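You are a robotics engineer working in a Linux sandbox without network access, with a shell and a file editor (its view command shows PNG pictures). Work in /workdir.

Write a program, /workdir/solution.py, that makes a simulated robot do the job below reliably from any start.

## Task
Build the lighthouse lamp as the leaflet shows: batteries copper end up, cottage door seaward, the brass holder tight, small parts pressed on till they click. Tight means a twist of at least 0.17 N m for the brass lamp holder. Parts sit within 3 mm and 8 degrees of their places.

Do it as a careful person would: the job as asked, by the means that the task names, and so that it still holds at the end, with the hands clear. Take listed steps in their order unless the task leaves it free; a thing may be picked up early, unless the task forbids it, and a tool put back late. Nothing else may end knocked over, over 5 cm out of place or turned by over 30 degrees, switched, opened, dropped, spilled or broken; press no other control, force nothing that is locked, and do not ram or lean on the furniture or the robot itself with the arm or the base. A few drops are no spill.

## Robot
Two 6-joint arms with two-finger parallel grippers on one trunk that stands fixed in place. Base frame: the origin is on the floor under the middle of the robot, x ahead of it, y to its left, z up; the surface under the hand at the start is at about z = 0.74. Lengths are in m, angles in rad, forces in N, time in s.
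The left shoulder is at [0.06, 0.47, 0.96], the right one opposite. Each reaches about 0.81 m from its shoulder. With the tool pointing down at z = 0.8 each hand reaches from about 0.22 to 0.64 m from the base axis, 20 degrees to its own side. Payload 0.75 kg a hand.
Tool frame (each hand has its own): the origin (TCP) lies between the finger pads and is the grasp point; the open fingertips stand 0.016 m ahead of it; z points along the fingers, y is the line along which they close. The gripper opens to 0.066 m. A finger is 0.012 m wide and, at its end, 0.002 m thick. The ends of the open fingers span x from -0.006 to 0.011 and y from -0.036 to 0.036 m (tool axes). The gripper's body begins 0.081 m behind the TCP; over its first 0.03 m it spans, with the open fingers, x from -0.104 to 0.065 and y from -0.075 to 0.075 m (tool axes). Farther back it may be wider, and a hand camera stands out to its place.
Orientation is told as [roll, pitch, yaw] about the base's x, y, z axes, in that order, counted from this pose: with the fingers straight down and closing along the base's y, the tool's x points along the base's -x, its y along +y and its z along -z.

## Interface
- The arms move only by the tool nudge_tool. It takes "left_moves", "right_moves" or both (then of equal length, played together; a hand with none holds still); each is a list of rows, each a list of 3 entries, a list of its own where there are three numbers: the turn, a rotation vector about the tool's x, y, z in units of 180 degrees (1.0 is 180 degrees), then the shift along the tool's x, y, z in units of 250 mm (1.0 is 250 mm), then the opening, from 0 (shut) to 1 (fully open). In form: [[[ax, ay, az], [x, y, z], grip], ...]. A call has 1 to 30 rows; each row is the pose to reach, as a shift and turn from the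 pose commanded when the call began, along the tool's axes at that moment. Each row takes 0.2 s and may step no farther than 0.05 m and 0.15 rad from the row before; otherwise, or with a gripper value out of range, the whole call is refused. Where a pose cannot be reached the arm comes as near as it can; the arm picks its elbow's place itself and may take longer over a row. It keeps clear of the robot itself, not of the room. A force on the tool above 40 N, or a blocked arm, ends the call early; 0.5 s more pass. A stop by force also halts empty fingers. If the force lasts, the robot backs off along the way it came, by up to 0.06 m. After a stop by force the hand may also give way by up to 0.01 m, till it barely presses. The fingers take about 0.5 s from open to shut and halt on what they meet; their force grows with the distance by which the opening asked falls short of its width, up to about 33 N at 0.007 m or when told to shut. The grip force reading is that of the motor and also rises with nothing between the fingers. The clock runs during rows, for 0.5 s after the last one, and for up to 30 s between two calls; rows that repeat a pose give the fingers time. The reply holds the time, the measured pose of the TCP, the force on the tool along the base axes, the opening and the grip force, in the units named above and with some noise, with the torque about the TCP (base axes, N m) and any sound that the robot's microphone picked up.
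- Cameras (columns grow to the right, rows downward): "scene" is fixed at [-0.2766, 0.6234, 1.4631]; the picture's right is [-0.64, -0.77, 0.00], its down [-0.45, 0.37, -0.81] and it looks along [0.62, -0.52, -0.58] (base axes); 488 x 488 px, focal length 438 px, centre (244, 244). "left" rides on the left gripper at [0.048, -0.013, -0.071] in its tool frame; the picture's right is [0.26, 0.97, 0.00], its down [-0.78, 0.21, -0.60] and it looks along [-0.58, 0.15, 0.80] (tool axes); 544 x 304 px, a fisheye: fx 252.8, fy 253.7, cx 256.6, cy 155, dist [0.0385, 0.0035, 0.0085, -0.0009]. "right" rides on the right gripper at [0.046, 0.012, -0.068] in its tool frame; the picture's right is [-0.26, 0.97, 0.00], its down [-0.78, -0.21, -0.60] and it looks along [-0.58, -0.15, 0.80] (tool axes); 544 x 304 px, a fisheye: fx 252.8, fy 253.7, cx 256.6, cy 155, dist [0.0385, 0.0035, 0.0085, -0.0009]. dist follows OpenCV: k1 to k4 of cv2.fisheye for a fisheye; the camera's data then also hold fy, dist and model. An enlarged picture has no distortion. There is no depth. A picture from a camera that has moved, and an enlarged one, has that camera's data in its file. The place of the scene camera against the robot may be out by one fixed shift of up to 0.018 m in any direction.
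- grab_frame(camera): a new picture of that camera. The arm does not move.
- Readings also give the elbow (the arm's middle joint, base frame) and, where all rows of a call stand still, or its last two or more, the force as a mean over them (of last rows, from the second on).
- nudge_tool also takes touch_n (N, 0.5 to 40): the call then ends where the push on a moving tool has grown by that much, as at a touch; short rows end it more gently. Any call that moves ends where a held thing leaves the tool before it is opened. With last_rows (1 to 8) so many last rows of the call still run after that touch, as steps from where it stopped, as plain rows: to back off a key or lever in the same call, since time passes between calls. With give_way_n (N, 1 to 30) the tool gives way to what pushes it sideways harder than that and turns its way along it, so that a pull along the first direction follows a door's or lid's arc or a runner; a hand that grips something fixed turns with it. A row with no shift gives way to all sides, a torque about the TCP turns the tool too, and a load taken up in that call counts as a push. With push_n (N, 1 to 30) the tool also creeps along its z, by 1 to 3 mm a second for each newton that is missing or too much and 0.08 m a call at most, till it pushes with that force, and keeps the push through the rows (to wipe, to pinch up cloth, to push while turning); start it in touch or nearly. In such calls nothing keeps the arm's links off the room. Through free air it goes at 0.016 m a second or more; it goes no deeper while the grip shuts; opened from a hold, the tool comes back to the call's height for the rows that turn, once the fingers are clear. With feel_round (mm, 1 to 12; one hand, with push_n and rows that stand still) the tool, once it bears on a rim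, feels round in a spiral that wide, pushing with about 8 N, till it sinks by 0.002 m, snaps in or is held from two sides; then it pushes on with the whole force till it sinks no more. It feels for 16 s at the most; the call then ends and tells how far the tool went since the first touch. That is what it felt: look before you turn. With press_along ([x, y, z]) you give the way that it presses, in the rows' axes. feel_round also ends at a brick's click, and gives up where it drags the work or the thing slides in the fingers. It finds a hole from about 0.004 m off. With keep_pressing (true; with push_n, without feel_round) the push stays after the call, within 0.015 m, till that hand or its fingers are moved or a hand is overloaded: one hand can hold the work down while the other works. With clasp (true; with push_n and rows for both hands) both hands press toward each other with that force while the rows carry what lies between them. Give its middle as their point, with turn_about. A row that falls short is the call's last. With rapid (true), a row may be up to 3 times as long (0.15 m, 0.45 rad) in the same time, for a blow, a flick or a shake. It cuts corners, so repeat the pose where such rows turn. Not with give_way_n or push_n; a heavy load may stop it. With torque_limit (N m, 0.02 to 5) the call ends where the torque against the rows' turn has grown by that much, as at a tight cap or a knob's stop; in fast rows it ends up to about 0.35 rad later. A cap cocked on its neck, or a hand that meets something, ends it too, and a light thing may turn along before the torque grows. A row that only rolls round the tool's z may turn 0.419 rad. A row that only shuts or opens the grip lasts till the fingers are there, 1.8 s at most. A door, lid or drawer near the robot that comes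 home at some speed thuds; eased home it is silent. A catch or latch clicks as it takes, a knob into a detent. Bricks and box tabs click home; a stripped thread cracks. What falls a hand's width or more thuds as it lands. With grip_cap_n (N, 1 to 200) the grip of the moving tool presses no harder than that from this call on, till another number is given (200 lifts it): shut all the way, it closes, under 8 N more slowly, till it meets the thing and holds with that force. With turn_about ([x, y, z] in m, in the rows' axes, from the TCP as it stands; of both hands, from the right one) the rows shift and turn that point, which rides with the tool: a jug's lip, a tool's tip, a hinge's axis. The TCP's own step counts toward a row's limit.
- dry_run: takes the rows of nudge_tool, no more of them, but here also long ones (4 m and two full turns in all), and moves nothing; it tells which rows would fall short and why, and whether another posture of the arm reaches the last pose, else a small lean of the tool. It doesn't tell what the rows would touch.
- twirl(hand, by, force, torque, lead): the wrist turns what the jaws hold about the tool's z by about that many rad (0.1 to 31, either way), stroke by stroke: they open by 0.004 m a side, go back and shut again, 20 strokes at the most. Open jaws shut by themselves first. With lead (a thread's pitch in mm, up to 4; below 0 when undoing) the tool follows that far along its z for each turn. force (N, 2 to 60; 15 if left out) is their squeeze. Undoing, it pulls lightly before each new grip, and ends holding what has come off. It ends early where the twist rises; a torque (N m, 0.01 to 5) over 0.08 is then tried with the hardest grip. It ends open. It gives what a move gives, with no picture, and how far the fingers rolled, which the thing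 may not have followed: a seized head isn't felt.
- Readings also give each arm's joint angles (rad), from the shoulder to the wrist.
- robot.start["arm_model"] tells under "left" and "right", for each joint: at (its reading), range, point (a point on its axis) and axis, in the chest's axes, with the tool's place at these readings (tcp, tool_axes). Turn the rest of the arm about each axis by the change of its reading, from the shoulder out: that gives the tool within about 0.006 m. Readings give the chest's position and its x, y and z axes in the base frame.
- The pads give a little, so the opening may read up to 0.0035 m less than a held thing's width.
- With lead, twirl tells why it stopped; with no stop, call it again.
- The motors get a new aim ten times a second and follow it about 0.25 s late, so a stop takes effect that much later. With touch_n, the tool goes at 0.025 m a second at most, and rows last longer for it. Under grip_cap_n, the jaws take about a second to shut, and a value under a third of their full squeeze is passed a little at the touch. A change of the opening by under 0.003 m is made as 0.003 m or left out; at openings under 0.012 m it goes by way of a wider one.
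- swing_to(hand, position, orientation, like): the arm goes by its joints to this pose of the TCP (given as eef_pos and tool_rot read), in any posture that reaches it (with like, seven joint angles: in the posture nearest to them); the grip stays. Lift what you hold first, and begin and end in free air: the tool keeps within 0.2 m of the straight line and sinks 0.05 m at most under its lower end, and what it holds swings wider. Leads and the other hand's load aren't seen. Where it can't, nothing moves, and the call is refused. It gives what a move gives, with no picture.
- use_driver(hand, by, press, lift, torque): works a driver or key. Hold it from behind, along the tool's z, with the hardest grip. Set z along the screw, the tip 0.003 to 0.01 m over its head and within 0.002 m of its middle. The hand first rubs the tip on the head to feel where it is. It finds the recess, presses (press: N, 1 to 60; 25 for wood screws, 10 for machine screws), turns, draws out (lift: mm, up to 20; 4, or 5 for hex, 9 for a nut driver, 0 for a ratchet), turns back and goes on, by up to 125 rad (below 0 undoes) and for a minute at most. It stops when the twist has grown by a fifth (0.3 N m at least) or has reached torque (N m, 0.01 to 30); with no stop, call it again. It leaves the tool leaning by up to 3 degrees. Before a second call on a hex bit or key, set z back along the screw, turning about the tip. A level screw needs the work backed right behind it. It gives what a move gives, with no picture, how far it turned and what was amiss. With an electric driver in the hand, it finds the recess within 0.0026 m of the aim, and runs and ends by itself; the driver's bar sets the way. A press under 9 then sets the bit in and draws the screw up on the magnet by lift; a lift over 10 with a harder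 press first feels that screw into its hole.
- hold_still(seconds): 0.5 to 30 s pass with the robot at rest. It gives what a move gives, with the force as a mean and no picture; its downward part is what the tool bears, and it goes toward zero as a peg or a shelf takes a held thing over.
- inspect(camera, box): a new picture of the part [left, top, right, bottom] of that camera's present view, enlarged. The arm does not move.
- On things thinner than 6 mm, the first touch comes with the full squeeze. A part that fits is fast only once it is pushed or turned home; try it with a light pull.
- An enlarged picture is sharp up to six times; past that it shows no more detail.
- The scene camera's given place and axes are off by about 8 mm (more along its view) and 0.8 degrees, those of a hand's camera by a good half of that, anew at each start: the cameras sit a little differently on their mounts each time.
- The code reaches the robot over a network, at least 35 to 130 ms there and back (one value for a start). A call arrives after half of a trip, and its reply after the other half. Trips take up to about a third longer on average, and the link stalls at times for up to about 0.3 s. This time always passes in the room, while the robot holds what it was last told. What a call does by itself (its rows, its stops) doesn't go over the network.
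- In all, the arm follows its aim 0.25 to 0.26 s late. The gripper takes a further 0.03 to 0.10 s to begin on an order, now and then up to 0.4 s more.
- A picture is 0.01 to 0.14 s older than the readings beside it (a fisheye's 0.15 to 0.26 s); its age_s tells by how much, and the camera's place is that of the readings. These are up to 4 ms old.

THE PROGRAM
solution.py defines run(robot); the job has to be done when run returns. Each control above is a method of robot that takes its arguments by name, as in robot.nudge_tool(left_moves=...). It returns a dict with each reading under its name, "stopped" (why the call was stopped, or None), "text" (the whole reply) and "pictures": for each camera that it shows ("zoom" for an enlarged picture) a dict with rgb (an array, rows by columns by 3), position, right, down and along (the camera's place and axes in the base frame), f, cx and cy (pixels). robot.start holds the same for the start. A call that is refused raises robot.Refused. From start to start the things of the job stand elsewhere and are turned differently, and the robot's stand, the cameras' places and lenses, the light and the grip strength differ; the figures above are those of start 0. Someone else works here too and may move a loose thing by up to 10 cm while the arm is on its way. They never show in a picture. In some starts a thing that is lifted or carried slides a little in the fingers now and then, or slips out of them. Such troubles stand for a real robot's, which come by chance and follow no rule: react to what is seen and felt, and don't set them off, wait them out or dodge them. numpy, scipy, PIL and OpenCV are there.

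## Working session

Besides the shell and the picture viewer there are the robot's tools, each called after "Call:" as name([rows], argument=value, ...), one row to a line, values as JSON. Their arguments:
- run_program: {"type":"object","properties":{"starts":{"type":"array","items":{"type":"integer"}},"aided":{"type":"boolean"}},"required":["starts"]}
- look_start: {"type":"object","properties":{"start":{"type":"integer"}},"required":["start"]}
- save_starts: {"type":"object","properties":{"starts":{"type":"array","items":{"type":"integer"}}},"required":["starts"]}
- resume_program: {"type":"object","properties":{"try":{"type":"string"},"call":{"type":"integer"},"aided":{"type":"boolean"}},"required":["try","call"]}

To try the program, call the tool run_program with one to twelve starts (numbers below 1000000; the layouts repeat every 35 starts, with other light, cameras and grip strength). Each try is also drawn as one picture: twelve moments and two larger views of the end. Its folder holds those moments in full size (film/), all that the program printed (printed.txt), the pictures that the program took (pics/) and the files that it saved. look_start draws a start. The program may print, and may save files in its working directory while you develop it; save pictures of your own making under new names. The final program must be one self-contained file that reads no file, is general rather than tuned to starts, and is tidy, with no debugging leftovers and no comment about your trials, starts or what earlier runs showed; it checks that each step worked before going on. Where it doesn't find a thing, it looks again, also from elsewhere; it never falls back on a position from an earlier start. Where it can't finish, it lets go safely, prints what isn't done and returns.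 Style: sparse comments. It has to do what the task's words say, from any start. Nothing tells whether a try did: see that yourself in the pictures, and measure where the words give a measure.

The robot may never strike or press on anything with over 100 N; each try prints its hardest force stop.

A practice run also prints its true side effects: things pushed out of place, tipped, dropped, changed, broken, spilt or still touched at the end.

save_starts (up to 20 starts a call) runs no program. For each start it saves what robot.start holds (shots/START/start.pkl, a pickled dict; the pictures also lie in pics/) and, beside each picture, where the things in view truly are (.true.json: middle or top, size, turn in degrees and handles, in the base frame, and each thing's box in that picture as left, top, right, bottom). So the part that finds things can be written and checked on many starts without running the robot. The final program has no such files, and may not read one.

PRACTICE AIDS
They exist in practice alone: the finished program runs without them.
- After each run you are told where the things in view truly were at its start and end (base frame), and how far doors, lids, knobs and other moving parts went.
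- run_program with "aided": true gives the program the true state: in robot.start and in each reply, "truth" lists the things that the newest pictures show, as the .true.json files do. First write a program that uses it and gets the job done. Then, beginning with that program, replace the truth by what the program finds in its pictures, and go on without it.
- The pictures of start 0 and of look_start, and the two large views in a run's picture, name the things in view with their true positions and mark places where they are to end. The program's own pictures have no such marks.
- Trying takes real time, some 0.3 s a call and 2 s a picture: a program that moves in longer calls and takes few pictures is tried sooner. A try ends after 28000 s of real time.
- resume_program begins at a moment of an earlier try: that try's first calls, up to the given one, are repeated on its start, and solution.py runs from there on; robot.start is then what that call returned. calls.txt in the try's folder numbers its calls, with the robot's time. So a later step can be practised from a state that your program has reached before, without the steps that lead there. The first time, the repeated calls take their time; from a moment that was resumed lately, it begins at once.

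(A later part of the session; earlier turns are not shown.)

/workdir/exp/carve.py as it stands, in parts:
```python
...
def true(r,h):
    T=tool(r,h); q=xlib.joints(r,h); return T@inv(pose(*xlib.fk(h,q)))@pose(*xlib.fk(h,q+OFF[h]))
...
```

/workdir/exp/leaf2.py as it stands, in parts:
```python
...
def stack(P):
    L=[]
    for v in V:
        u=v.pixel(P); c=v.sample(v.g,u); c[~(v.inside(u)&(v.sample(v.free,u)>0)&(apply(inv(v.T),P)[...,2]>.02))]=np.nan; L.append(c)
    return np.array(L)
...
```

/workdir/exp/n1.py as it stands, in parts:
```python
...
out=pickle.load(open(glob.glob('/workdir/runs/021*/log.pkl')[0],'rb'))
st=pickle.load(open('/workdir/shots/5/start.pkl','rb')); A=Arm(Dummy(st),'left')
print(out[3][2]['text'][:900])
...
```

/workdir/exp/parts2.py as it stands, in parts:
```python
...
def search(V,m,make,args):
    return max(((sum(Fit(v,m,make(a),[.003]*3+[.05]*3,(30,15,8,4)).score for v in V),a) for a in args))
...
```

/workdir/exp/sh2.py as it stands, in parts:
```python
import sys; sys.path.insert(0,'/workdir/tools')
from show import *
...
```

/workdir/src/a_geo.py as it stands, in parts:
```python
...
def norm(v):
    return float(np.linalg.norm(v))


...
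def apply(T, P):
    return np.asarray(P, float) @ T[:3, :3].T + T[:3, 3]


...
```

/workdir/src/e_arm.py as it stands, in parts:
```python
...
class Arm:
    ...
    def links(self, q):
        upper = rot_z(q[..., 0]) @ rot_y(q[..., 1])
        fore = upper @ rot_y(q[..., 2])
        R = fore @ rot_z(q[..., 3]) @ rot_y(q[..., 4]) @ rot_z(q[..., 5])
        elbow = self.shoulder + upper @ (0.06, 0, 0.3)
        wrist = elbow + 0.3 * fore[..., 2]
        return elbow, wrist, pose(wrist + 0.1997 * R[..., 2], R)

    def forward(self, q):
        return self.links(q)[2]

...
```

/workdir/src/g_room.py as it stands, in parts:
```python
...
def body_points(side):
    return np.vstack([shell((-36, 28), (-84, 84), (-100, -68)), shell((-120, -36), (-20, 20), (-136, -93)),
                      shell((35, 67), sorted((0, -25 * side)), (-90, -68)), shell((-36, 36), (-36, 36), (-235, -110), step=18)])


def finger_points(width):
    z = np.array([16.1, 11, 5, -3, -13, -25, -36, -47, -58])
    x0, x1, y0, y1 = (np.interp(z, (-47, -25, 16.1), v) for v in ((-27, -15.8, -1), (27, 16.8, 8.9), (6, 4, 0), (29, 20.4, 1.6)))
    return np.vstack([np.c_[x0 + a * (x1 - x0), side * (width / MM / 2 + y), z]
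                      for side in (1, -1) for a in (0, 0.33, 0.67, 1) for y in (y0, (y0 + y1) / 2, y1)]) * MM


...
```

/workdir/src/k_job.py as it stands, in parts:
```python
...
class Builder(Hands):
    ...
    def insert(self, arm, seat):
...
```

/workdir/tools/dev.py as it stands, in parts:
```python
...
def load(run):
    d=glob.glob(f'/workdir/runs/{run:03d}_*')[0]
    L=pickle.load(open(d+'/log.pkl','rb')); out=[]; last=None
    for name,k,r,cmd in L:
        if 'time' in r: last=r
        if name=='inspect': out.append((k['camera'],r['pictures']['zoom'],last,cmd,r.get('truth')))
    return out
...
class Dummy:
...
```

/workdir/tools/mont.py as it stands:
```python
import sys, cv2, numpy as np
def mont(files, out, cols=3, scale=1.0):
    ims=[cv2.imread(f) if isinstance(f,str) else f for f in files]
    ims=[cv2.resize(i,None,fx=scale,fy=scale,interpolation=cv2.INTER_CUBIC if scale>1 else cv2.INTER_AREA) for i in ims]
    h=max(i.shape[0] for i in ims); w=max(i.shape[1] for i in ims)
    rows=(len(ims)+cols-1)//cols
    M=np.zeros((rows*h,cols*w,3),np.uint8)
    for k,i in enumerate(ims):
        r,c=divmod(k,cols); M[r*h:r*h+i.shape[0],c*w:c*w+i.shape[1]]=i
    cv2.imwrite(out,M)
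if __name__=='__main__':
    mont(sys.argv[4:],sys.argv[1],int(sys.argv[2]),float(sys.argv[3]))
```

```bash
cd /workdir && cat > exp/ko.py <<'E'
import sys; sys.path.insert(0,'/workdir/tools')
from dev import *
import re
out=pickle.load(open('runs/026_start5/log.pkl','rb'))
st=pickle.load(open('shots/5/start.pkl','rb')); a=Arm(Dummy(st),'left')
good=[];bad=[]
for Q,t in out:
    if t.startswith('every'): good+=list(Q[10:])
    elif 'REFUSED' not in t:
        k=int(re.search(r'\(row (\d+)',t).group(1))-1
        good+=list(Q[10:k])
        if 'body' in t: bad.append((Q[k],k,float(re.search(r'short by ([\d.]+)',t).group(1))))
        else: print(t[t.index('(row'):][:70],Q[k].round(2))
pickle.dump((good,bad),open('exp/ko.pkl','wb'))
for q,k,s in sorted(bad,key=lambda b:a.forward(b[0])[1,3]):
    e,w,T=a.links(q); print(k,s,'tcp',T[:3,3].round(3),'w',w.round(3),'x',T[:3,0].round(1),q.round(2))
E
python3 exp/ko.py
```

```text
(row 11: joint 6 at its end (1 is at the shoulder); short by 0.008 m a [ 0.52 -0.09  2.37 -1.2   0.6  -1.22]
(row 12: joint 6 at its end (1 is at the shoulder); short by 0.004 m a [ 0.19 -0.2   2.29 -0.41  0.73 -2.21]
(row 12: joint 6 at its end (1 is at the shoulder); short by 0.003 m a [-1.54 -0.52  2.73  1.13  0.69  1.42]
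(row 12: joint 6 at its end (1 is at the shoulder); short by 0.004 m a [-1.17  0.1   1.47 -0.04  1.64  2.63]
(row 12: joint 6 at its end (1 is at the shoulder); short by 0.004 m a [-1.08  0.56  1.47  0.34  0.75  2.38]
(row 12: joint 2 at its end (1 is at the shoulder); short by 0.026 m a [-1.11  0.84  1.21  0.69  0.36  2.28]
(row 12: joint 6 at its end (1 is at the shoulder); short by 0.002 m a [-1.    0.28  1.64 -0.09  1.51  2.86]
(row 11: the arm is stretched; short by 0.024 m and 4.102 rad; another [-1.26  0.4   1.37  0.39  0.67  2.34]
(row 12: joint 6 at its end (1 is at the shoulder); short by 0.001 m a [-0.94  0.06  2.05  0.07  0.88  2.78]
(row 12: joint 2 at its end (1 is at the shoulder); short by 0.018 m a [-1.09  0.92  0.75  0.12  1.23  2.66]
(row 12: joint 6 at its end (1 is at the shoulder); short by 0.003 m a [ 0.04 -0.62  2.24 -0.17  1.24 -2.59]
(row 11: joint 6 at its end (1 is at the shoulder); short by 0.004 m a [-1.16  0.76  0.99  0.1   1.12  2.56]
(row 12: joint 6 at its end (1 is at the shoulder); short by 0.005 m a [-1.13  0.5   1.8   0.83  0.44  1.87]
(row 12: joint 6 at its end (1 is at the shoulder); short by 0.003 m a [-1.08  0.33  1.53 -0.21  1.62  2.6 ]
(row 11: joint 6 at its end (1 is at the shoulder); short by 0.002 m a [-1.18 -0.18  2.4   0.18  0.53  2.52]
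20 0.005 tcp [ 0.211 -0.052  0.84 ] w [ 0.248 -0.006  1.03 ] x [-0.6 -0.8  0.3] [-1.19  0.69  1.3  -0.31  1.02 -1.95]
28 0.008 tcp [ 0.242 -0.051  0.762] w [ 0.216 -0.048  0.96 ] x [-1.   0.1 -0.1] [-1.28  0.91  1.13  0.13  1.05 -1.19]
21 0.008 tcp [ 0.168 -0.04   0.847] w [ 0.208 -0.035  1.043] x [-1.  -0.1  0.2] [-1.29  0.73  1.19 -0.21  1.27 -1.33]
25 0.005 tcp [ 0.212 -0.036  0.819] w [0.266 0.026 1.001] x [ 0.6  0.7 -0.4] [-1.14  0.67  1.45 -0.5   0.9   1.44]
27 0.006 tcp [ 0.215 -0.017  0.821] w [ 0.087 -0.042  0.972] x [-0.7 -0.1 -0.7] [-1.52  0.79  1.32  0.75  1.25 -2.04]
27 0.009 tcp [ 0.188 -0.012  0.848] w [0.207 0.133 0.984] x [ 0.1  0.7 -0.7] [-1.16  0.41  2.03 -1.67  0.39  2.05]
27 0.008 tcp [0.184 0.005 0.847] w [0.183 0.01  1.047] x [-0.3  1.  -0. ] [-1.31  0.56  1.49 -0.    1.08  0.01]
26 0.006 tcp [0.198 0.014 0.799] w [0.3   0.057 0.965] x [ 0.8  0.3 -0.6] [-1.05  0.71  1.52 -0.67  1.1   2.07]
23 0.005 tcp [0.161 0.019 0.852] w [0.295 0.01  0.999] x [ 0.7 -0.1 -0.7] [-1.1   0.76  1.29 -0.62  1.54  2.28]
25 0.004 tcp [0.233 0.023 0.772] w [0.21  0.009 0.969] x [-0.9 -0.5 -0.1] [-1.26  0.72  1.49  0.16  0.97 -1.86]
25 0.005 tcp [0.215 0.024 0.831] w [ 0.234 -0.034  1.021] x [-0.3  0.9  0.3] [-1.24  0.78  1.16  0.01  1.51  0.03]
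19 0.003 tcp [0.181 0.024 0.85 ] w [ 0.148 -0.067  1.025] x [0.3 0.8 0.5] [-1.41  0.82  1.08  0.24  1.69  0.49]
11 0.012 tcp [0.193 0.045 0.847] w [0.224 0.077 1.041] x [ 0.7  0.7 -0.2] [-1.17  0.42  1.74 -0.27  0.91  1.34]
27 0.005 tcp [0.146 0.045 0.852] w [ 0.099 -0.018  1.036] x [-0.5 -0.7 -0.4] [-1.49  0.61  1.42  0.26  1.43 -2.51]
14 0.006 tcp [0.226 0.047 0.829] w [ 0.194 -0.084  0.976] x [0.2 0.7 0.7] [-1.33  1.01  0.88  0.33  1.92  0.48]
27 0.006 tcp [0.2   0.059 0.804] w [0.215 0.055 1.004] x [ 1.  -0.2 -0.1] [-1.21  0.54  1.69 -0.08  0.96  2.21]
29 0.006 tcp [0.124 0.074 0.851] w [0.177 0.077 1.043] x [ 1.   0.1 -0.3] [-1.28  0.38  1.81 -0.3   1.04  1.97]
11 0.011 tcp [0.192 0.077 0.835] w [0.09  0.042 1.003] x [-0.8 -0.3 -0.5] [-1.5   0.5   1.76  0.61  1.13 -2.17]
24 0.003 tcp [0.159 0.091 0.85 ] w [0.2   0.177 1.025] x [-0.4 -0.8  0.5] [-1.12  0.2   2.18 -0.77  0.57 -1.64]
20 0.005 tcp [0.201 0.094 0.829] w [0.151 0.113 1.021] x [ 0.9 -0.4  0.3] [-1.32  0.31  2.01  0.35  0.69  1.94]
29 0.005 tcp [0.236 0.102 0.79 ] w [0.247 0.236 0.938] x [ 0.1  0.7 -0.7] [-0.9   0.41  2.3  -1.87  0.5   2.52]
20 0.008 tcp [0.163 0.104 0.849] w [0.118 0.127 1.042] x [-0.9  0.4 -0.3] [-1.4   0.22  2.08  0.32  0.72 -1.15]
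25 0.005 tcp [0.14  0.13  0.849] w [0.142 0.132 1.048] x [-0.6 -0.8  0. ] [-1.33  0.2   2.07 -0.01  0.86 -2.2 ]
25 0.004 tcp [0.332 0.131 0.781] w [0.223 0.094 0.944] x [0.8 0.3 0.6] [-1.16  0.6   1.85  0.86  0.85  1.01]
20 0.008 tcp [0.188 0.138 0.849] w [0.082 0.236 0.987] x [-0.5  0.5 -0.7] [-1.48  0.11  2.54  1.87  0.53 -2.46]
23 0.007 tcp [0.129 0.146 0.847] w [0.14  0.076 1.034] x [-0.1  0.9  0.4] [-1.37  0.37  1.86  0.02  1.27  0.04]
27 0.008 tcp [0.24  0.152 0.76 ] w [0.233 0.14  0.959] x [0.5 0.9 0.1] [-1.09  0.48  2.01  0.1   0.69  0.94]
24 0.003 tcp [0.195 0.152 0.805] w [0.249 0.163 0.997] x [-0.9 -0.2  0.3] [-1.02  0.35  2.06 -0.35  0.86 -0.96]
22 0.008 tcp [0.168 0.156 0.852] w [0.115 0.227 1.03 ] x [-0.5  0.8 -0.4] [-1.35 -0.01  2.46  0.61  0.33 -0.89]
17 0.005 tcp [0.172 0.159 0.845] w [0.061 0.15  1.011] x [0.8 0.1 0.6] [-1.57  0.22  2.21  0.77  0.92  0.95]
24 0.005 tcp [0.164 0.163 0.85 ] w [0.197 0.183 1.046] x [ 0.8  0.5 -0.2] [-1.13  0.13  2.19 -0.26  0.82  1.64]
22 0.005 tcp [0.224 0.177 0.815] w [0.224 0.187 1.014] x [ 0.1 -1.   0.1] [-1.05  0.23  2.18 -0.04  0.68 -2.65]
19 0.004 tcp [0.146 0.178 0.852] w [0.096 0.073 1.015] x [-0.3 -0.7 -0.6] [-1.48  0.4   1.89  0.3   1.41 -2.74]
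18 0.004 tcp [0.174 0.183 0.852] w [0.176 0.246 1.041] x [ 0.   0.9 -0.3] [-1.09 -0.03  2.43 -0.33  0.49  0.76]
18 0.009 tcp [0.218 0.184 0.811] w [0.247 0.233 1.002] x [-0.5 -0.8  0.3] [-0.9   0.21  2.29 -0.5   0.59 -1.56]
29 0.008 tcp [0.111 0.187 0.849] w [0.151 0.173 1.045] x [ 0.9 -0.3 -0.2] [-1.27  0.11  2.22 -0.21  0.95  2.34]
25 0.004 tcp [0.171 0.201 0.848] w [0.133 0.085 1.006] x [0.2 0.8 0.6] [-1.38  0.41  1.92  0.3   1.42  0.37]
24 0.005 tcp [0.133 0.207 0.849] w [0.13  0.209 1.049] x [-0.8  0.6 -0. ] [-1.31 -0.01  2.36  0.02  0.77 -0.71]
18 0.006 tcp [0.219 0.21  0.817] w [0.237 0.254 1.011] x [ 0.3  0.9 -0.2] [-0.89  0.13  2.36 -0.4   0.57  1.35]
22 0.007 tcp [0.218 0.216 0.82 ] w [0.235 0.3   1.001] x [ 0.2  0.9 -0.4] [-0.77  0.08  2.5  -0.9   0.48  1.78]
23 0.004 tcp [0.205 0.231 0.837] w [0.305 0.302 0.995] x [ 0.7  0.4 -0.6] [-0.6   0.22  2.31 -0.74  1.02  2.47]
28 0.003 tcp [0.156 0.233 0.851] w [0.107 0.214 1.044] x [0.9 0.3 0.3] [-1.39 -0.02  2.4   0.35  0.84  1.14]
27 0.006 tcp [0.15  0.243 0.849] w [0.169 0.24  1.048] x [-1.   0.2  0.1] [-1.13 -0.05  2.42 -0.11  0.84 -0.86]
17 0.004 tcp [0.183 0.245 0.849] w [0.228 0.197 1.038] x [-0.6  0.7  0.3] [-1.02  0.15  2.19 -0.08  1.13 -0.15]
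23 0.004 tcp [0.217 0.256 0.793] w [0.265 0.216 0.983] x [-0.7  0.6  0.3] [-0.89  0.32  2.2  -0.08  0.94 -0.13]
25 0.008 tcp [0.185 0.26  0.848] w [0.323 0.218 0.987] x [ 0.7 -0.2 -0.7] [-0.76  0.39  2.05 -0.33  1.46  2.85]
24 0.009 tcp [0.165 0.262 0.842] w [0.218 0.116 0.968] x [-0.2  0.6  0.8] [-1.15  0.49  1.95  0.05  1.59  0.05]
29 0.009 tcp [0.101 0.262 0.847] w [0.13  0.213 1.038] x [-0.5  0.8  0.3] [-1.31  0.01  2.39 -0.09  1.03 -0.21]
15 0.004 tcp [0.32  0.269 0.848] w [0.173 0.23  0.978] x [0.6 0.2 0.8] [-1.13  0.21  2.43  1.32  0.88  0.66]
26 0.004 tcp [0.228 0.283 0.812] w [0.127 0.252 0.981] x [0.8 0.2 0.5] [-1.27  0.12  2.57  0.96  0.7   0.75]
23 0.008 tcp [0.214 0.298 0.813] w [0.256 0.35  1.001] x [-0.6 -0.7  0.3] [-0.55  0.04  2.55 -0.56  0.67 -0.94]
29 0.007 tcp [0.212 0.301 0.81 ] w [0.185 0.289 1.007] x [-0.9 -0.4 -0.1] [-0.97 -0.01  2.58  0.28  0.56 -1.62]
23 0.007 tcp [0.329 0.303 0.82 ] w [0.194 0.243 0.955] x [0.6 0.3 0.7] [-1.04  0.29  2.44  1.32  0.86  0.55]
27 0.005 tcp [0.132 0.306 0.847] w [0.285 0.296 0.973] x [-0.6  0.   0.8] [-0.66  0.26  2.36 -0.46  1.33 -0.28]
21 0.006 tcp [0.215 0.313 0.833] w [0.212 0.236 1.017] x [0.  0.9 0.4] [-0.99  0.11  2.36  0.26  1.02  0.43]
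16 0.006 tcp [0.188 0.329 0.848] w [0.146 0.25  1.026] x [0.4 0.8 0.4] [-1.2  -0.03  2.5   0.41  1.03  0.58]
21 0.009 tcp [0.191 0.362 0.851] w [0.144 0.339 1.044] x [-0.9 -0.4 -0.3] [-1.   -0.36  2.75  0.38  0.76 -1.74]
16 0.007 tcp [0.215 0.409 0.82 ] w [0.253 0.458 1.01 ] x [-0.6 -0.7  0.3] [-0.06 -0.09  2.67 -0.37  0.78 -0.59]
23 0.003 tcp [0.199 0.412 0.876] w [0.203 0.372 1.072] x [ 0.1 -1.  -0.2] [-0.6  -0.4   2.64  0.18  1.03 -2.37]
22 0.006 tcp [0.19  0.433 0.858] w [0.236 0.459 1.05 ] x [ 0.8  0.5 -0.3] [-0.06 -0.31  2.67 -0.18  1.01  2.67]
24 0.004 tcp [0.218 0.436 0.845] w [0.222 0.399 1.041] x [ 0.1 -1.  -0.2] [-0.41 -0.27  2.68  0.22  0.83 -2.27]
11 0.003 tcp [0.195 0.437 0.905] w [0.215 0.323 1.068] x [-0.1  0.8  0.6] [-0.76 -0.24  2.53  0.36  1.38  0.48]
16 0.005 tcp [0.229 0.442 0.817] w [0.235 0.32  0.975] x [-0.   0.8  0.6] [-0.71  0.15  2.56  0.56  1.    0.37]
14 0.005 tcp [0.236 0.45  0.859] w [0.181 0.337 1.014] x [0.3 0.7 0.6] [-0.83 -0.15  2.71  0.75  1.02  0.64]
23 0.005 tcp [0.237 0.453 0.791] w [0.243 0.424 0.989] x [-0.3  0.9  0.1] [-0.24  0.    2.7   0.27  0.52  0.8 ]
23 0.006 tcp [0.138 0.461 0.983] w [0.118 0.534 1.168] x [-0.3  0.9 -0.4] [ 0.84 -0.97  2.58 -0.33  1.74  2.11]
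18 0.004 tcp [0.224 0.467 0.801] w [0.264 0.563 0.972] x [-0.3 -0.8  0.5] [ 0.43  0.15  2.58 -0.48  0.88 -0.33]
29 0.008 tcp [0.238 0.469 0.777] w [0.237 0.46  0.977] x [-0.2 -1.  -0. ] [-0.06  0.04  2.74  0.12  0.36 -1.59]
20 0.007 tcp [0.212 0.48  0.826] w [0.284 0.594 0.973] x [-0.4 -0.6  0.7] [ 0.5   0.21  2.47 -0.36  1.17 -0.24]
24 0.004 tcp [0.207 0.488 0.874] w [0.24  0.405 1.053] x [-0.3  0.8  0.4] [-0.34 -0.26  2.62  0.38  1.13  0.62]
28 0.008 tcp [0.233 0.504 0.806] w [0.226 0.619 0.968] x [-0.   0.8 -0.6] [ 0.73  0.17  2.58 -0.61  0.91  2.76]
29 0.004 tcp [0.197 0.523 0.847] w [0.173 0.511 1.045] x [-0.9 -0.5 -0.1] [ 0.35 -0.53  2.85  0.03  0.69 -0.15]
28 0.004 tcp [0.203 0.554 0.844] w [0.299 0.497 1.01 ] x [-0.7  0.4  0.6] [0.11 0.04 2.5  0.38 1.12 0.38]
25 0.007 tcp [0.214 0.557 0.828] w [0.211 0.548 1.028] x [0.3 0.9 0. ] [ 0.48 -0.24  2.72  0.06  0.62  2.35]
26 0.008 tcp [0.212 0.565 0.835] w [0.215 0.58  1.034] x [-0.2 -1.   0.1] [ 0.62 -0.2   2.65 -0.07  0.75 -0.66]
15 0.009 tcp [0.211 0.581 0.821] w [0.307 0.681 0.965] x [-0.5 -0.5  0.7] [ 0.71  0.37  2.21 -0.07  1.33 -0.07]
26 0.005 tcp [0.258 0.586 0.839] w [0.202 0.483 1.   ] x [0.4 0.7 0.6] [ 0.09 -0.19  2.85  1.4   0.52  0.9 ]
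28 0.007 tcp [0.21  0.587 0.8  ] w [0.324 0.694 0.926] x [-0.5 -0.4  0.8] [ 0.7   0.53  2.12 -0.04  1.39 -0.03]
19 0.008 tcp [0.147 0.606 0.85 ] w [0.073 0.639 1.032] x [-0.8  0.4 -0.4] [ 1.49 -0.26  2.72 -0.51  0.9   2.28]
25 0.007 tcp [0.138 0.613 0.848] w [0.158 0.699 1.027] x [-0.2 -0.9  0.4] [ 1.17  0.    2.46 -0.09  1.13 -0.13]
17 0.004 tcp [0.16  0.622 0.852] w [0.088 0.603 1.037] x [-0.9 -0.3 -0.4] [ 1.36 -0.41  2.82 -0.58  0.65  1.54]
```

```bash
cd /workdir && cat > exp/ko2.py <<'E'
import sys; sys.path.insert(0,'/workdir/tools')
from dev import *
good,bad=pickle.load(open('exp/ko.pkl','rb'))
st=pickle.load(open('shots/5/start.pkl','rb')); a=Arm(Dummy(st),'left')
G=np.array(good); B=np.array([b[0] for b in bad]); S=np.array([b[2] for b in bad])
def dist(q,X,Z,P):
    T=a.forward(q); W=P@np.swapaxes(T[:,:3,:3],1,2)+T[:,None,:3,3]
    d=np.stack([W[...,0]-X,W[...,2]-Z],-1)
    return (np.linalg.norm(np.maximum(d,0),axis=-1)+np.minimum(d.max(-1),0))
for name,P in dict(fing=finger_points(.066),body=body_points(1),all=np.vstack([finger_points(.066),body_points(1)])).items():
  for X,Z in ((.17,.8),(.18,.81),(.19,.82),(.2,.83),(.16,.79)):
    b=dist(B,X,Z,P).min(1); g=dist(G,X,Z,P).min(1)
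    print(name,X,Z,'bad',np.percentile(b,[0,10,50,75,90,100]).round(3),'good',np.percentile(g,[0,.3,1,3]).round(3))
P=np.vstack([finger_points(.066),body_points(1)])
b=dist(B,.17,.8,P)
for q,d,s in sorted(zip(B,b,S),key=lambda t:-t[1].min())[:45]:
    T=a.forward(q); print(round(d.min(),3),s,(P[d.argmin()]*1e3).round(),apply(T,P[d.argmin()]).round(3),T[:3,3].round(3),q.round(2))
E
python3 exp/ko2.py
```

```text
fing 0.17 0.8 bad [0.004 0.012 0.031 0.033 0.057 0.165] good [-0.004  0.014  0.023  0.035]
fing 0.18 0.81 bad [-0.006  0.     0.021  0.023  0.043  0.155] good [-0.014  0.003  0.01   0.022]
fing 0.19 0.82 bad [-0.016 -0.01   0.011  0.013  0.029  0.145] good [-0.024 -0.007 -0.001  0.009]
fing 0.2 0.83 bad [-0.026 -0.02   0.001  0.003  0.015  0.135] good [-0.034 -0.017 -0.011 -0.002]
fing 0.16 0.79 bad [0.015 0.025 0.042 0.044 0.069 0.175] good [0.006 0.027 0.036 0.047]
body 0.17 0.8 bad [0.006 0.027 0.077 0.099 0.114 0.221] good [0.01  0.023 0.034 0.05 ]
body 0.18 0.81 bad [-0.004  0.017  0.067  0.089  0.104  0.211] good [-0.     0.011  0.022  0.039]
body 0.19 0.82 bad [-0.014  0.007  0.056  0.079  0.092  0.201] good [-0.01   0.001  0.01   0.027]
body 0.2 0.83 bad [-0.024 -0.003  0.044  0.069  0.082  0.191] good [-0.02  -0.009 -0.     0.016]
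body 0.16 0.79 bad [0.017 0.039 0.088 0.11  0.124 0.231] good [0.023 0.036 0.046 0.063]
all 0.17 0.8 bad [0.004 0.011 0.031 0.033 0.035 0.165] good [-0.004  0.013  0.021  0.031]
all 0.18 0.81 bad [-0.006 -0.001  0.019  0.023  0.025  0.155] good [-0.014  0.002  0.009  0.018]
all 0.19 0.82 bad [-0.016 -0.011  0.009  0.013  0.015  0.145] good [-0.024 -0.008 -0.003  0.006]
all 0.2 0.83 bad [-0.026 -0.021 -0.001  0.003  0.005  0.135] good [-0.034 -0.018 -0.013 -0.004]
all 0.16 0.79 bad [0.015 0.023 0.041 0.044 0.045 0.175] good [0.006 0.026 0.033 0.044]
0.165 0.006 [ 9. 34. 16.] [0.17  0.473 0.965] [0.138 0.461 0.983] [ 0.84 -0.97  2.58 -0.33  1.74  2.11]
0.091 0.003 [ -1. -33.  16.] [0.161 0.44  0.891] [0.195 0.437 0.905] [-0.76 -0.24  2.53  0.36  1.38  0.48]
0.059 0.004 [ -1. -35.  16.] [0.172 0.481 0.859] [0.207 0.488 0.874] [-0.34 -0.26  2.62  0.38  1.13  0.62]
0.059 0.003 [ 9. 35. 16.] [0.165 0.403 0.859] [0.199 0.412 0.876] [-0.6  -0.4   2.64  0.18  1.03 -2.37]
0.056 0.005 [-120.  -20.  -93.] [0.152 0.322 0.856] [0.236 0.45  0.859] [-0.83 -0.15  2.71  0.75  1.02  0.64]
0.043 0.005 [-120.  -20.  -93.] [0.167 0.462 0.843] [0.258 0.586 0.839] [ 0.09 -0.19  2.85  1.4   0.52  0.9 ]
0.04 0.006 [  9. -35.  16.] [0.177 0.465 0.84 ] [0.19  0.433 0.858] [-0.06 -0.31  2.67 -0.18  1.01  2.67]
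0.036 0.003 [ -1. -33.  16.] [0.153 0.042 0.836] [0.181 0.024 0.85 ] [-1.41  0.82  1.08  0.24  1.69  0.49]
0.035 0.005 [-1. 35. 16.] [0.122 0.341 0.835] [0.132 0.306 0.847] [-0.66  0.26  2.36 -0.46  1.33 -0.28]
0.035 0.003 [ -1. -35.  16.] [0.147 0.266 0.835] [0.156 0.233 0.851] [-1.39 -0.02  2.4   0.35  0.84  1.14]
0.035 0.003 [-1. 33. 16.] [0.126 0.099 0.835] [0.159 0.091 0.85 ] [-1.12  0.2   2.18 -0.77  0.57 -1.64]
0.035 0.004 [ -1. -33.  16.] [0.143 0.22  0.835] [0.171 0.201 0.848] [-1.38  0.41  1.92  0.3   1.42  0.37]
0.034 0.004 [ -1. -33.  16.] [0.156 0.226 0.834] [0.183 0.245 0.849] [-1.02  0.15  2.19 -0.08  1.13 -0.15]
0.034 0.005 [ 9. 35. 16.] [0.117 0.064 0.834] [0.146 0.045 0.852] [-1.49  0.61  1.42  0.26  1.43 -2.51]
0.034 0.004 [ 9. 33. 16.] [0.117 0.194 0.834] [0.146 0.178 0.852] [-1.48  0.4   1.89  0.3   1.41 -2.74]
0.034 0.005 [  9. -35.  16.] [0.159 0.054 0.834] [0.161 0.019 0.852] [-1.1   0.76  1.29 -0.62  1.54  2.28]
0.034 0.004 [  9. -33.  16.] [0.141 0.187 0.834] [0.174 0.183 0.852] [-1.09 -0.03  2.43 -0.33  0.49  0.76]
0.033 0.004 [ 9. 35. 16.] [0.149 0.654 0.833] [0.16  0.622 0.852] [ 1.36 -0.41  2.82 -0.58  0.65  1.54]
0.033 0.006 [-1. 35. 16.] [0.156 0.278 0.833] [0.15  0.243 0.849] [-1.13 -0.05  2.42 -0.11  0.84 -0.86]
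0.033 0.009 [ 9. 35. 16.] [0.172 0.391 0.833] [0.191 0.362 0.851] [-1.   -0.36  2.75  0.38  0.76 -1.74]
0.033 0.005 [  9. -35.  16.] [0.106 0.184 0.833] [0.133 0.207 0.849] [-1.31 -0.01  2.36  0.02  0.77 -0.71]
0.033 0.005 [  9. -35.  16.] [0.151 0.195 0.833] [0.164 0.163 0.85 ] [-1.13  0.13  2.19 -0.26  0.82  1.64]
0.033 0.006 [ -1. -33.  16.] [0.162 0.35  0.833] [0.188 0.329 0.848] [-1.2  -0.03  2.5   0.41  1.03  0.58]
0.033 0.006 [ 9. 33. 16.] [0.131 0.041 0.833] [0.124 0.074 0.851] [-1.28  0.38  1.81 -0.3   1.04  1.97]
0.033 0.005 [ -1. -35.  16.] [0.167 0.109 0.833] [0.14  0.13  0.849] [-1.33  0.2   2.07 -0.01  0.86 -2.2 ]
0.033 0.007 [ -1. -35.  16.] [0.17  0.599 0.833] [0.138 0.613 0.848] [ 1.17  0.    2.46 -0.09  1.13 -0.13]
0.032 0.008 [  9. -35.  16.] [0.139 0.139 0.832] [0.168 0.156 0.852] [-1.35 -0.01  2.46  0.61  0.33 -0.89]
0.032 0.007 [-1. 35. 16.] [0.162 0.156 0.832] [0.129 0.146 0.847] [-1.37  0.37  1.86  0.02  1.27  0.04]
0.032 0.008 [ 9. 33. 16.] [0.105 0.154 0.832] [0.111 0.187 0.849] [-1.27  0.11  2.22 -0.21  0.95  2.34]
0.031 0.009 [-1. 33. 16.] [0.128 0.282 0.831] [0.101 0.262 0.847] [-1.31  0.01  2.39 -0.09  1.03 -0.21]
0.031 0.008 [  9. -35.  16.] [0.131 0.575 0.831] [0.147 0.606 0.85 ] [ 1.49 -0.26  2.72 -0.51  0.9   2.28]
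0.031 0.005 [ -1. -35.  16.] [0.177 0.194 0.831] [0.172 0.159 0.845] [-1.57  0.22  2.21  0.77  0.92  0.95]
0.031 0.008 [-1. 35. 16.] [ 0.162 -0.006  0.831] [ 0.168 -0.04   0.847] [-1.29  0.73  1.19 -0.21  1.27 -1.33]
0.031 0.004 [ -1. -35.  16.] [0.178 0.528 0.83 ] [0.203 0.554 0.844] [0.11 0.04 2.5  0.38 1.12 0.38]
0.031 0.008 [  9. -35.  16.] [0.168 0.109 0.831] [0.188 0.138 0.849] [-1.48  0.11  2.54  1.87  0.53 -2.46]
0.031 0.008 [  9. -35.  16.] [0.143 0.075 0.831] [0.163 0.104 0.849] [-1.4   0.22  2.08  0.32  0.72 -1.15]
0.031 0.008 [  9. -35.  16.] [0.148 0.005 0.831] [0.184 0.005 0.847] [-1.31  0.56  1.49 -0.    1.08  0.01]
0.031 0.008 [ 9. 33. 16.] [0.17  0.23  0.831] [0.185 0.26  0.848] [-0.76  0.39  2.05 -0.33  1.46  2.85]
0.031 0.004 [ 9. 35. 16.] [0.184 0.425 0.827] [0.218 0.436 0.845] [-0.41 -0.27  2.68  0.22  0.83 -2.27]
0.031 0.009 [  9. -33.  16.] [ 0.155 -0.014  0.831] [ 0.188 -0.012  0.848] [-1.16  0.41  2.03 -1.67  0.39  2.05]
0.031 0.004 [ 9. 35. 16.] [0.176 0.551 0.83 ] [0.197 0.523 0.847] [ 0.35 -0.53  2.85  0.03  0.69 -0.15]
0.029 0.012 [  9. -35.  16.] [0.172 0.073 0.829] [0.193 0.045 0.847] [-1.17  0.42  1.74 -0.27  0.91  1.34]
0.027 0.004 [-120.  -20.  -93.] [0.078 0.259 0.827] [0.228 0.283 0.812] [-1.27  0.12  2.57  0.96  0.7   0.75]
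0.027 0.006 [ 14.  48. -13.] [0.187 0.027 0.821] [ 0.215 -0.017  0.821] [-1.52  0.79  1.32  0.75  1.25 -2.04]
0.027 0.009 [-120.  -20.  -93.] [0.196 0.116 0.807] [0.165 0.262 0.842] [-1.15  0.49  1.95  0.05  1.59  0.05]
```

```bash
cd /workdir && grep -h REPLY runs/02*/log.txt | cut -c1-330 | sed 's/^[0-9]* *//' | sort | uniq -c | sort -rn | head -20; python3 - <<'E'
import json,glob,collections
import numpy as np
lo=collections.defaultdict(list)
for n in range(35):
    seen={}
    for f in glob.glob(f'/workdir/shots/{n}/**/*.true.json',recursive=True):
        d=json.load(open(f))
        for t in (d if isinstance(d,list) else d.get('things',d)):
            p=t.get('middle') or t.get('top'); seen[(t['name'],round(p[0],2),round(p[1],2))]=p
    for k,p in seen.items(): lo[k[0]].append(p)
for k,v in lo.items():
    v=np.array(v); print(k,len(v),v.min(0).round(3),v.max(0).round(3))
E
```

```text
     25 REPLY nudge_tool None stops so far: 1, the hardest at 40 N
      2 REPLY nudge_tool None heard: snap
      2 REPLY hold_still None stops so far: 1, the hardest at 40 N
      1 REPLY swing_to None stops so far: 1, the hardest at 40 N
      1 REPLY nudge_tool stopped in row 5 (right hand): the force on the tool passed its limit at 40 N (the readings are from after the stop); the commanded pose is now the measured one heard: pop | stops so far: 1, the hardest at 40 N | stopped in row 5 (right hand): the force on the tool passed its limit at 40 N (the readings a
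      1 REPLY nudge_tool None left hand out of reach, approached as far as the arm can: row 9 (row 9: the arm would meet the robot's body; short by 0.034 m and 0.105 rad)
      1 REPLY nudge_tool None left hand out of reach, approached as far as the arm can: row 9 (row 9: the arm would meet the robot's body; short by 0.005 m and 0.07 rad)
      1 REPLY nudge_tool None left hand out of reach, approached as far as the arm can: row 8 (row 8: the arm would meet the robot's body; short by 0.018 m and 0.087 rad)
      1 REPLY nudge_tool None left hand out of reach, approached as far as the arm can: row 8 (row 8: joint 6 at its end (1 is at the shoulder); short by 0.014 m and 0.087 rad)
      1 REPLY nudge_tool None left hand out of reach, approached as far as the arm can: row 7 (row 7: the arm would meet the robot's body; short by 0.008 m and 0.035 rad)
      1 REPLY nudge_tool None left hand out of reach, approached as far as the arm can: row 7 (row 7: joint 6 at its end (1 is at the shoulder); short by 0.007 m and 0.052 rad)
      1 REPLY nudge_tool None left hand out of reach, approached as far as the arm can: row 7 (row 7: joint 5 at its end (1 is at the shoulder); short by 0.021 m and 0.07 rad)
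      1 REPLY nudge_tool None left hand out of reach, approached as far as the arm can: row 7 (row 7: joint 5 at its end (1 is at the shoulder); short by 0.006 m and 0.017 rad)
      1 REPLY nudge_tool None left hand out of reach, approached as far as the arm can: row 6 (row 6: the arm would meet the robot's body; short by 0.006 m and 0.035 rad)
      1 REPLY nudge_tool None left hand out of reach, approached as far as the arm can: row 6 (row 6: joint 5 at its end (1 is at the shoulder); short by 0.009 m and 0.035 rad)
      1 REPLY nudge_tool None left hand out of reach, approached as far as the arm can: row 4 (row 4: joint 5, 6 at its end (1 is at the shoulder); short by 0.016 m and 0.087 rad)
      1 REPLY nudge_tool None left hand out of reach, approached as far as the arm can: row 4 (row 4: joint 5 at its end (1 is at the shoulder); short by 0.009 m and 0.035 rad)
      1 REPLY nudge_tool None left hand out of reach, approached as far as the arm can: row 4 (row 4: joint 4, 6 at its end (1 is at the shoulder); short by 0.01 m and 0.122 rad)
      1 REPLY nudge_tool None left hand out of reach, approached as far as the arm can: row 3 (row 3: joint 6 at its end (1 is at the shoulder); short by 0.014 m and 0.087 rad)
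      1 REPLY nudge_tool None left hand out of reach, approached as far as the arm can: row 25 (row 25: the arm would meet the robot's body; short by 0.026 m and 0.017 rad)Traceback (most recent call last):
  File "<stdin>", line 9, in <module>
TypeError: 'NoneType' object is not subscriptable
```

```bash
cd /workdir && python3 - <<'E'
import json,glob,collections
import numpy as np
lo=collections.defaultdict(list)
for n in range(35):
    seen={}
    for f in glob.glob(f'/workdir/shots/{n}/**/*.true.json',recursive=True):
        d=json.load(open(f))
        for t in (d if isinstance(d,list) else d.get('things',d)):
            p=t.get('middle') or t.get('top')
            if p: seen[(t['name'],round(p[0],2),round(p[1],2))]=p
    for k,p in seen.items(): lo[k[0]].append(p)
for k,v in lo.items():
    v=np.array(v); print(k,len(v),v.min(0).round(3),v.max(0).round(3))
E
grep -h -B3 -A12 "heard: pop" runs/020*/log.txt | cut -c1-200
```

```text
250    REPLY nudge_tool None heard: snap
250     press 12 z 47.9 err [1.1, 0.5, -3.1] [-0.2, -0.1, -0.1] [4.0, 5.0, 7.0] w 21.0
251     press 18 z 44.9 err [1.1, 0.4, -0.3] [0.1, -0.3, 0.0] [6.0, 6.0, 16.0] w 21.0
252    REPLY nudge_tool stopped in row 5 (right hand): the force on the tool passed its limit at 40 N (the readings are from after the stop); the commanded pose is now the measured one heard: pop | st
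252     press 24 z 44.6 err [1.1, -1.3, -5.6] [-0.3, -0.1, -0.4] [7.0, 5.0, 20.0] w 19.9
253    REPLY nudge_tool None stops so far: 1, the hardest at 40 N
253     press 30 z 39.0 err [1.2, -1.6, 0.3] [-0.3, -0.3, 0.2] [2.0, 3.0, 32.0] w 19.9
254    REPLY nudge_tool None stops so far: 1, the hardest at 40 N
254     press 1 z 39.3 err [-0.3, 0.4, -0.2] [0.1, 0.0, 0.3] [0.0, 1.0, 6.0] w 19.9
255   hold 0.54 262 w 19.9 [0.8, -0.1, -7.0] [-0.0, 0.9, 0.1] at [-0.0, -0.2, 7.8] lean 7
255   HOME -2.8 []
256    REPLY nudge_tool None heard: snap | stops so far: 1, the hardest at 40 N
258    REPLY nudge_tool None stops so far: 1, the hardest at 40 N
258   SEATED boat 0.57 [-0.7, -1.1, 0.0] [3.4, -0.5, 1.0] []
259    REPLY hold_still None stops so far: 1, the hardest at 40 N
259 CHECKPOINT  t 444.9
```

```bash
cd /workdir && find shots/3 | head; python3 - <<'E'
import json,glob
f=glob.glob('/workdir/shots/3/**/*scene*.true.json',recursive=True)[0]; print(open(f).read()[:700])
E
```

```text
shots/3
shots/3/start.pkl
shots/3/pics
shots/3/pics/000_scene.png
shots/3/pics/000_left.json
shots/3/pics/000_left.png
shots/3/pics/000_scene.json
shots/3/pics/000_scene.true.json
shots/3/pics/000_right.true.json
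shots/3/pics/000_right.png
{"time_s": 0.0, "things": [{"name": "tower ring", "centre": [0.58, 0.474, 0.754], "size": [0.059, 0.059, 0.028], "yaw": 10.0, "tilt": 0, "foot_top_z": [0.74, 0.768], "box": [166, 146, 188, 164]}, {"name": "tower ring", "centre": [0.342, 0.079, 0.754], "size": [0.055, 0.055, 0.028], "yaw": 121.0, "tilt": 0, "foot_top_z": [0.74, 0.768], "box": [112, 245, 141, 271]}, {"name": "tower ring", "centre": [0.618, 0.22, 0.754], "size": [0.051, 0.051, 0.028], "yaw": -27.0, "tilt": 0, "foot_top_z": [0.74, 0.768], "box": [220, 185, 239, 205]}, {"name": "tower ring", "centre": [0.669, 0.423, 0.754], "size": [0.047, 0.047, 0.028], "yaw": -165.0, "tilt": 0, "foot_top_z": [0.74, 0.768], "box": [207, 148, 224
```

```bash
cd /workdir && python3 - <<'E'
import json,glob,collections
import numpy as np
lo=collections.defaultdict(list); sz={}
for n in range(35):
    seen={}
    for f in glob.glob(f'/workdir/shots/{n}/pics/*.true.json'):
        for t in json.load(open(f))['things']:
            p=t.get('centre')
            if p: seen[(t['name'],round(p[0],2),round(p[1],2))]=p; sz.setdefault(t['name'],set()).add((tuple(t['size']),t['tilt']))
    for k,p in seen.items(): lo[k[0]].append(p)
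for k,v in lo.items():
    v=np.array(v); print(k,len(v),np.sort(v[:,0])[:3],v[:,0].max(),v[:,1].min(),v[:,1].max(),sorted(sz[k])[:2])
E
```

```text
tower ring 175 [0.214 0.217 0.231] 0.713 -0.363 0.638 [((0.043, 0.043, 0.028), 0), ((0.047, 0.047, 0.028), 0)]
night light battery 105 [0.215 0.225 0.228] 0.759 -0.521 0.236 [((0.014, 0.014, 0.05), 0)]
lighthouse gallery 35 [0.228 0.24  0.25 ] 0.667 -0.047 0.594 [((0.056, 0.056, 0.019), 0)]
lantern glass 35 [0.247 0.26  0.27 ] 0.683 0.133 0.581 [((0.042, 0.042, 0.054), 0)]
lantern dome 35 [0.22  0.226 0.241] 0.561 0.064 0.653 [((0.05, 0.05, 0.038), 0)]
toy cottage 35 [0.254 0.259 0.259] 0.717 -0.396 0.188 [((0.078, 0.05, 0.059), 0)]
cottage roof 35 [0.241 0.254 0.28 ] 0.697 -0.492 -0.118 [((0.086, 0.056, 0.037), 0)]
brass lamp holder 34 [0.217 0.225 0.229] 0.622 -0.191 0.495 [((0.024, 0.023, 0.022), 0)]
night light bulb 35 [0.199 0.274 0.292] 0.616 -0.546 0.184 [((0.016, 0.016, 0.03), 90)]
brass finial 35 [0.196 0.214 0.22 ] 0.633 -0.343 0.52 [((0.014, 0.014, 0.02), 90)]
toy buoy 1 [0.284] 0.284 0.221 0.221 [((0.02, 0.02, 0.03), 110)]
```

```bash
cd /workdir && cat >> exp/ko2.py <<'E'
print()
for q,d,s in sorted(zip(B,b,S),key=lambda t:apply(a.forward(t[0]),P[t[1].argmin()])[2])[:38]:
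    T=a.forward(q); print(round(d.min(),3),s,(P[d.argmin()]*1e3).round(),apply(T,P[d.argmin()]).round(3),T[:3,3].round(3),T[:3,2].round(2))
g=dist(G,.17,.8,P); print()
for q,d in sorted(zip(G,g),key=lambda t:t[1].min())[:25]:
    T=a.forward(q); print(round(d.min(),3),(P[d.argmin()]*1e3).round(),apply(T,P[d.argmin()]).round(3),T[:3,3].round(3),T[:3,2].round(2))
E
python3 exp/ko2.py | tail -65
```

```text
0.005 0.006 [ -1. -35.  16.] [0.175 0.042 0.786] [0.198 0.014 0.799] [-0.51 -0.22 -0.83]
0.006 0.003 [ 9. 35. 16.] [0.176 0.184 0.792] [0.195 0.152 0.805] [-0.27 -0.05 -0.96]
0.004 0.007 [ 9. 35. 16.] [0.174 0.6   0.797] [0.21  0.587 0.8  ] [-0.57 -0.53 -0.63]
0.011 0.004 [ 13. -43.  -3.] [0.181 0.23  0.8  ] [0.217 0.256 0.793] [-0.24  0.2  -0.95]
0.009 0.008 [ 9. 35. 16.] [0.179 0.31  0.8  ] [0.214 0.298 0.813] [-0.21 -0.26 -0.94]
0.007 0.007 [-120.  -20. -104.] [0.177 0.258 0.801] [0.329 0.303 0.82 ] [ 0.68  0.3  -0.67]
0.013 0.008 [ 17.  53. -25.] [0.183 0.459 0.801] [0.238 0.469 0.777] [ 0.01  0.04 -1.  ]
0.013 0.004 [11. 40.  5.] [0.183 0.472 0.802] [0.224 0.467 0.801] [-0.2  -0.48 -0.86]
0.01 0.009 [10. 37. 11.] [0.18  0.191 0.803] [0.218 0.184 0.811] [-0.14 -0.25 -0.96]
0.013 0.004 [ 22.  58. -36.] [0.182 0.06  0.804] [0.233 0.023 0.772] [ 0.12  0.07 -0.99]
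0.012 0.005 [ -1. -35.  16.] [ 0.181 -0.019  0.805] [ 0.212 -0.036  0.819] [-0.27 -0.31 -0.91]
0.005 0.008 [-27. -62. -47.] [0.172 0.157 0.805] [0.24  0.152 0.76 ] [ 0.04  0.06 -1.  ]
0.006 0.004 [-120.  -20. -114.] [0.17  0.097 0.806] [0.332 0.131 0.781] [ 0.54  0.19 -0.82]
0.018 0.005 [ 14. -48. -13.] [0.187 0.451 0.806] [0.237 0.453 0.791] [-0.03  0.14 -0.99]
0.014 0.007 [ 10. -37.  11.] [0.183 0.227 0.806] [0.218 0.216 0.82 ] [-0.09 -0.42 -0.9 ]
0.013 0.007 [ 9. 35. 16.] [0.181 0.422 0.807] [0.215 0.409 0.82 ] [-0.19 -0.24 -0.95]
0.011 0.005 [ 27. -62. -47.] [0.179 0.158 0.807] [0.236 0.102 0.79 ] [-0.05 -0.67 -0.74]
0.015 0.006 [ -3. -37.  11.] [0.183 0.217 0.807] [0.219 0.21  0.817] [-0.09 -0.22 -0.97]
0.027 0.009 [-120.  -20.  -93.] [0.196 0.116 0.807] [0.165 0.262 0.842] [-0.27  0.73 -0.63]
0.016 0.008 [ 14. -48. -13.] [0.184 0.52  0.808] [0.233 0.504 0.806] [ 0.03 -0.58 -0.81]
0.015 0.006 [-8. 43. -3.] [0.183 0.018 0.808] [0.2   0.059 0.804] [-0.07  0.02 -1.  ]
0.012 0.009 [-1. 35. 16.] [0.179 0.597 0.809] [0.211 0.581 0.821] [-0.48 -0.5  -0.72]
0.017 0.005 [-5. 40.  5.] [0.184 0.179 0.809] [0.224 0.177 0.815] [ 0.   -0.05 -1.  ]
0.017 0.007 [13. 43. -3.] [0.183 0.336 0.811] [0.212 0.301 0.81 ] [ 0.14  0.06 -0.99]
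0.017 0.007 [ -1. -35.  16.] [0.182 0.569 0.812] [0.214 0.557 0.828] [ 0.02  0.04 -1.  ]
0.015 0.007 [-1. 35. 16.] [0.178 0.489 0.813] [0.212 0.48  0.826] [-0.36 -0.57 -0.74]
0.022 0.005 [ -8. -43.  -3.] [0.187 0.432 0.815] [0.229 0.442 0.817] [-0.03  0.61 -0.79]
0.019 0.005 [ -1. -35.  16.] [0.181 0.017 0.815] [0.215 0.024 0.831] [-0.09  0.29 -0.95]
0.02 0.011 [ 9. 35. 16.] [0.182 0.11  0.816] [0.192 0.077 0.835] [ 0.51  0.18 -0.84]
0.016 0.006 [-120.  -20.  -93.] [ 0.171 -0.095  0.816] [0.226 0.047 0.829] [ 0.16  0.66 -0.74]
0.025 0.005 [-3. 37. 11.] [0.187 0.06  0.817] [0.201 0.094 0.829] [ 0.25 -0.09 -0.96]
0.02 0.006 [ -1. -35.  16.] [0.18  0.319 0.818] [0.215 0.313 0.833] [ 0.01  0.38 -0.92]
0.018 0.004 [-120.  -20.  -93.] [0.171 0.25  0.818] [0.32  0.269 0.848] [ 0.73  0.19 -0.65]
0.023 0.004 [  9. -35.  16.] [0.183 0.258 0.819] [0.205 0.231 0.837] [-0.5  -0.36 -0.79]
0.021 0.008 [ 6. 35. 16.] [0.176 0.567 0.82 ] [0.212 0.565 0.835] [-0.02 -0.07 -1.  ]
0.021 0.008 [ 67. -25. -68.] [ 0.163 -0.065  0.821] [ 0.242 -0.051  0.762] [ 0.13 -0.02 -0.99]
0.027 0.006 [ 14.  48. -13.] [0.187 0.027 0.821] [ 0.215 -0.017  0.821] [ 0.64  0.12 -0.75]
0.027 0.005 [-1. 35. 16.] [ 0.181 -0.034  0.824] [ 0.211 -0.052  0.84 ] [-0.19 -0.23 -0.95]

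-0.004 [ 9. 35. 16.] [0.166 0.639 0.771] [0.191 0.61  0.781] [-0.49 -0.15 -0.86]
0.0 [ 9. 35. 16.] [0.17  0.64  0.775] [0.196 0.612 0.784] [-0.49 -0.15 -0.86]
0.005 [ 9. 35. 16.] [0.175 0.641 0.779] [0.2   0.613 0.788] [-0.49 -0.15 -0.86]
0.007 [ -1. -35.  16.] [0.176 0.624 0.804] [0.21  0.616 0.82 ] [-0.05 -0.14 -0.99]
0.008 [ 9. 35. 16.] [0.178 0.601 0.801] [0.215 0.588 0.804] [-0.57 -0.53 -0.63]
0.01 [ -1. -35.  16.] [0.18  0.041 0.791] [0.202 0.013 0.803] [-0.51 -0.22 -0.83]
0.01 [ 9. 35. 16.] [0.18  0.642 0.783] [0.205 0.613 0.792] [-0.49 -0.15 -0.86]
0.01 [-120.  -20. -104.] [0.18  0.098 0.801] [0.336 0.131 0.785] [ 0.54  0.19 -0.82]
0.011 [-27. -62. -47.] [0.176 0.157 0.809] [0.245 0.151 0.764] [ 0.04  0.06 -1.  ]
0.011 [ 9. 35. 16.] [0.181 0.183 0.797] [0.2   0.152 0.81 ] [-0.27 -0.05 -0.96]
0.011 [-36. -84. -68.] [0.181 0.212 0.803] [0.281 0.26  0.774] [ 0.17  0.63 -0.76]
0.013 [  9. -35.  16.] [0.18  0.592 0.808] [0.207 0.62  0.817] [-0.48  0.17 -0.86]
0.013 [-120.  -20. -104.] [0.182 0.257 0.806] [0.334 0.303 0.825] [ 0.68  0.3  -0.67]
0.013 [ -1. -35.  16.] [0.18  0.625 0.808] [0.214 0.617 0.824] [-0.05 -0.14 -0.99]
0.014 [ 9. 35. 16.] [0.183 0.601 0.805] [0.22  0.589 0.808] [-0.57 -0.53 -0.63]
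0.014 [ -1. -35.  16.] [0.184 0.04  0.795] [0.206 0.012 0.808] [-0.51 -0.22 -0.83]
0.014 [ 9. 35. 16.] [0.183 0.309 0.805] [0.218 0.297 0.817] [-0.21 -0.26 -0.94]
0.014 [-36. -84. -68.] [0.171 0.077 0.814] [0.244 0.162 0.799] [-0.1   0.77 -0.63]
0.014 [ 9. 35. 16.] [0.184 0.643 0.787] [0.21  0.614 0.796] [-0.49 -0.15 -0.86]
0.015 [ 9. 35. 16.] [0.185 0.183 0.801] [0.204 0.151 0.814] [-0.27 -0.05 -0.96]
0.016 [ 13. -43.  -3.] [0.185 0.229 0.804] [0.221 0.255 0.797] [-0.24  0.2  -0.95]
0.016 [-120.  -20. -104.] [0.185 0.098 0.805] [0.341 0.13  0.79 ] [ 0.54  0.19 -0.82]
0.016 [ 9. 35. 16.] [0.186 0.19  0.803] [0.223 0.184 0.815] [-0.14 -0.25 -0.96]
0.017 [-27. -62. -47.] [0.181 0.156 0.813] [0.249 0.151 0.768] [ 0.04  0.06 -1.  ]
0.017 [ 27. -62. -47.] [0.183 0.156 0.811] [0.24  0.1   0.795] [-0.06 -0.68 -0.73]
```

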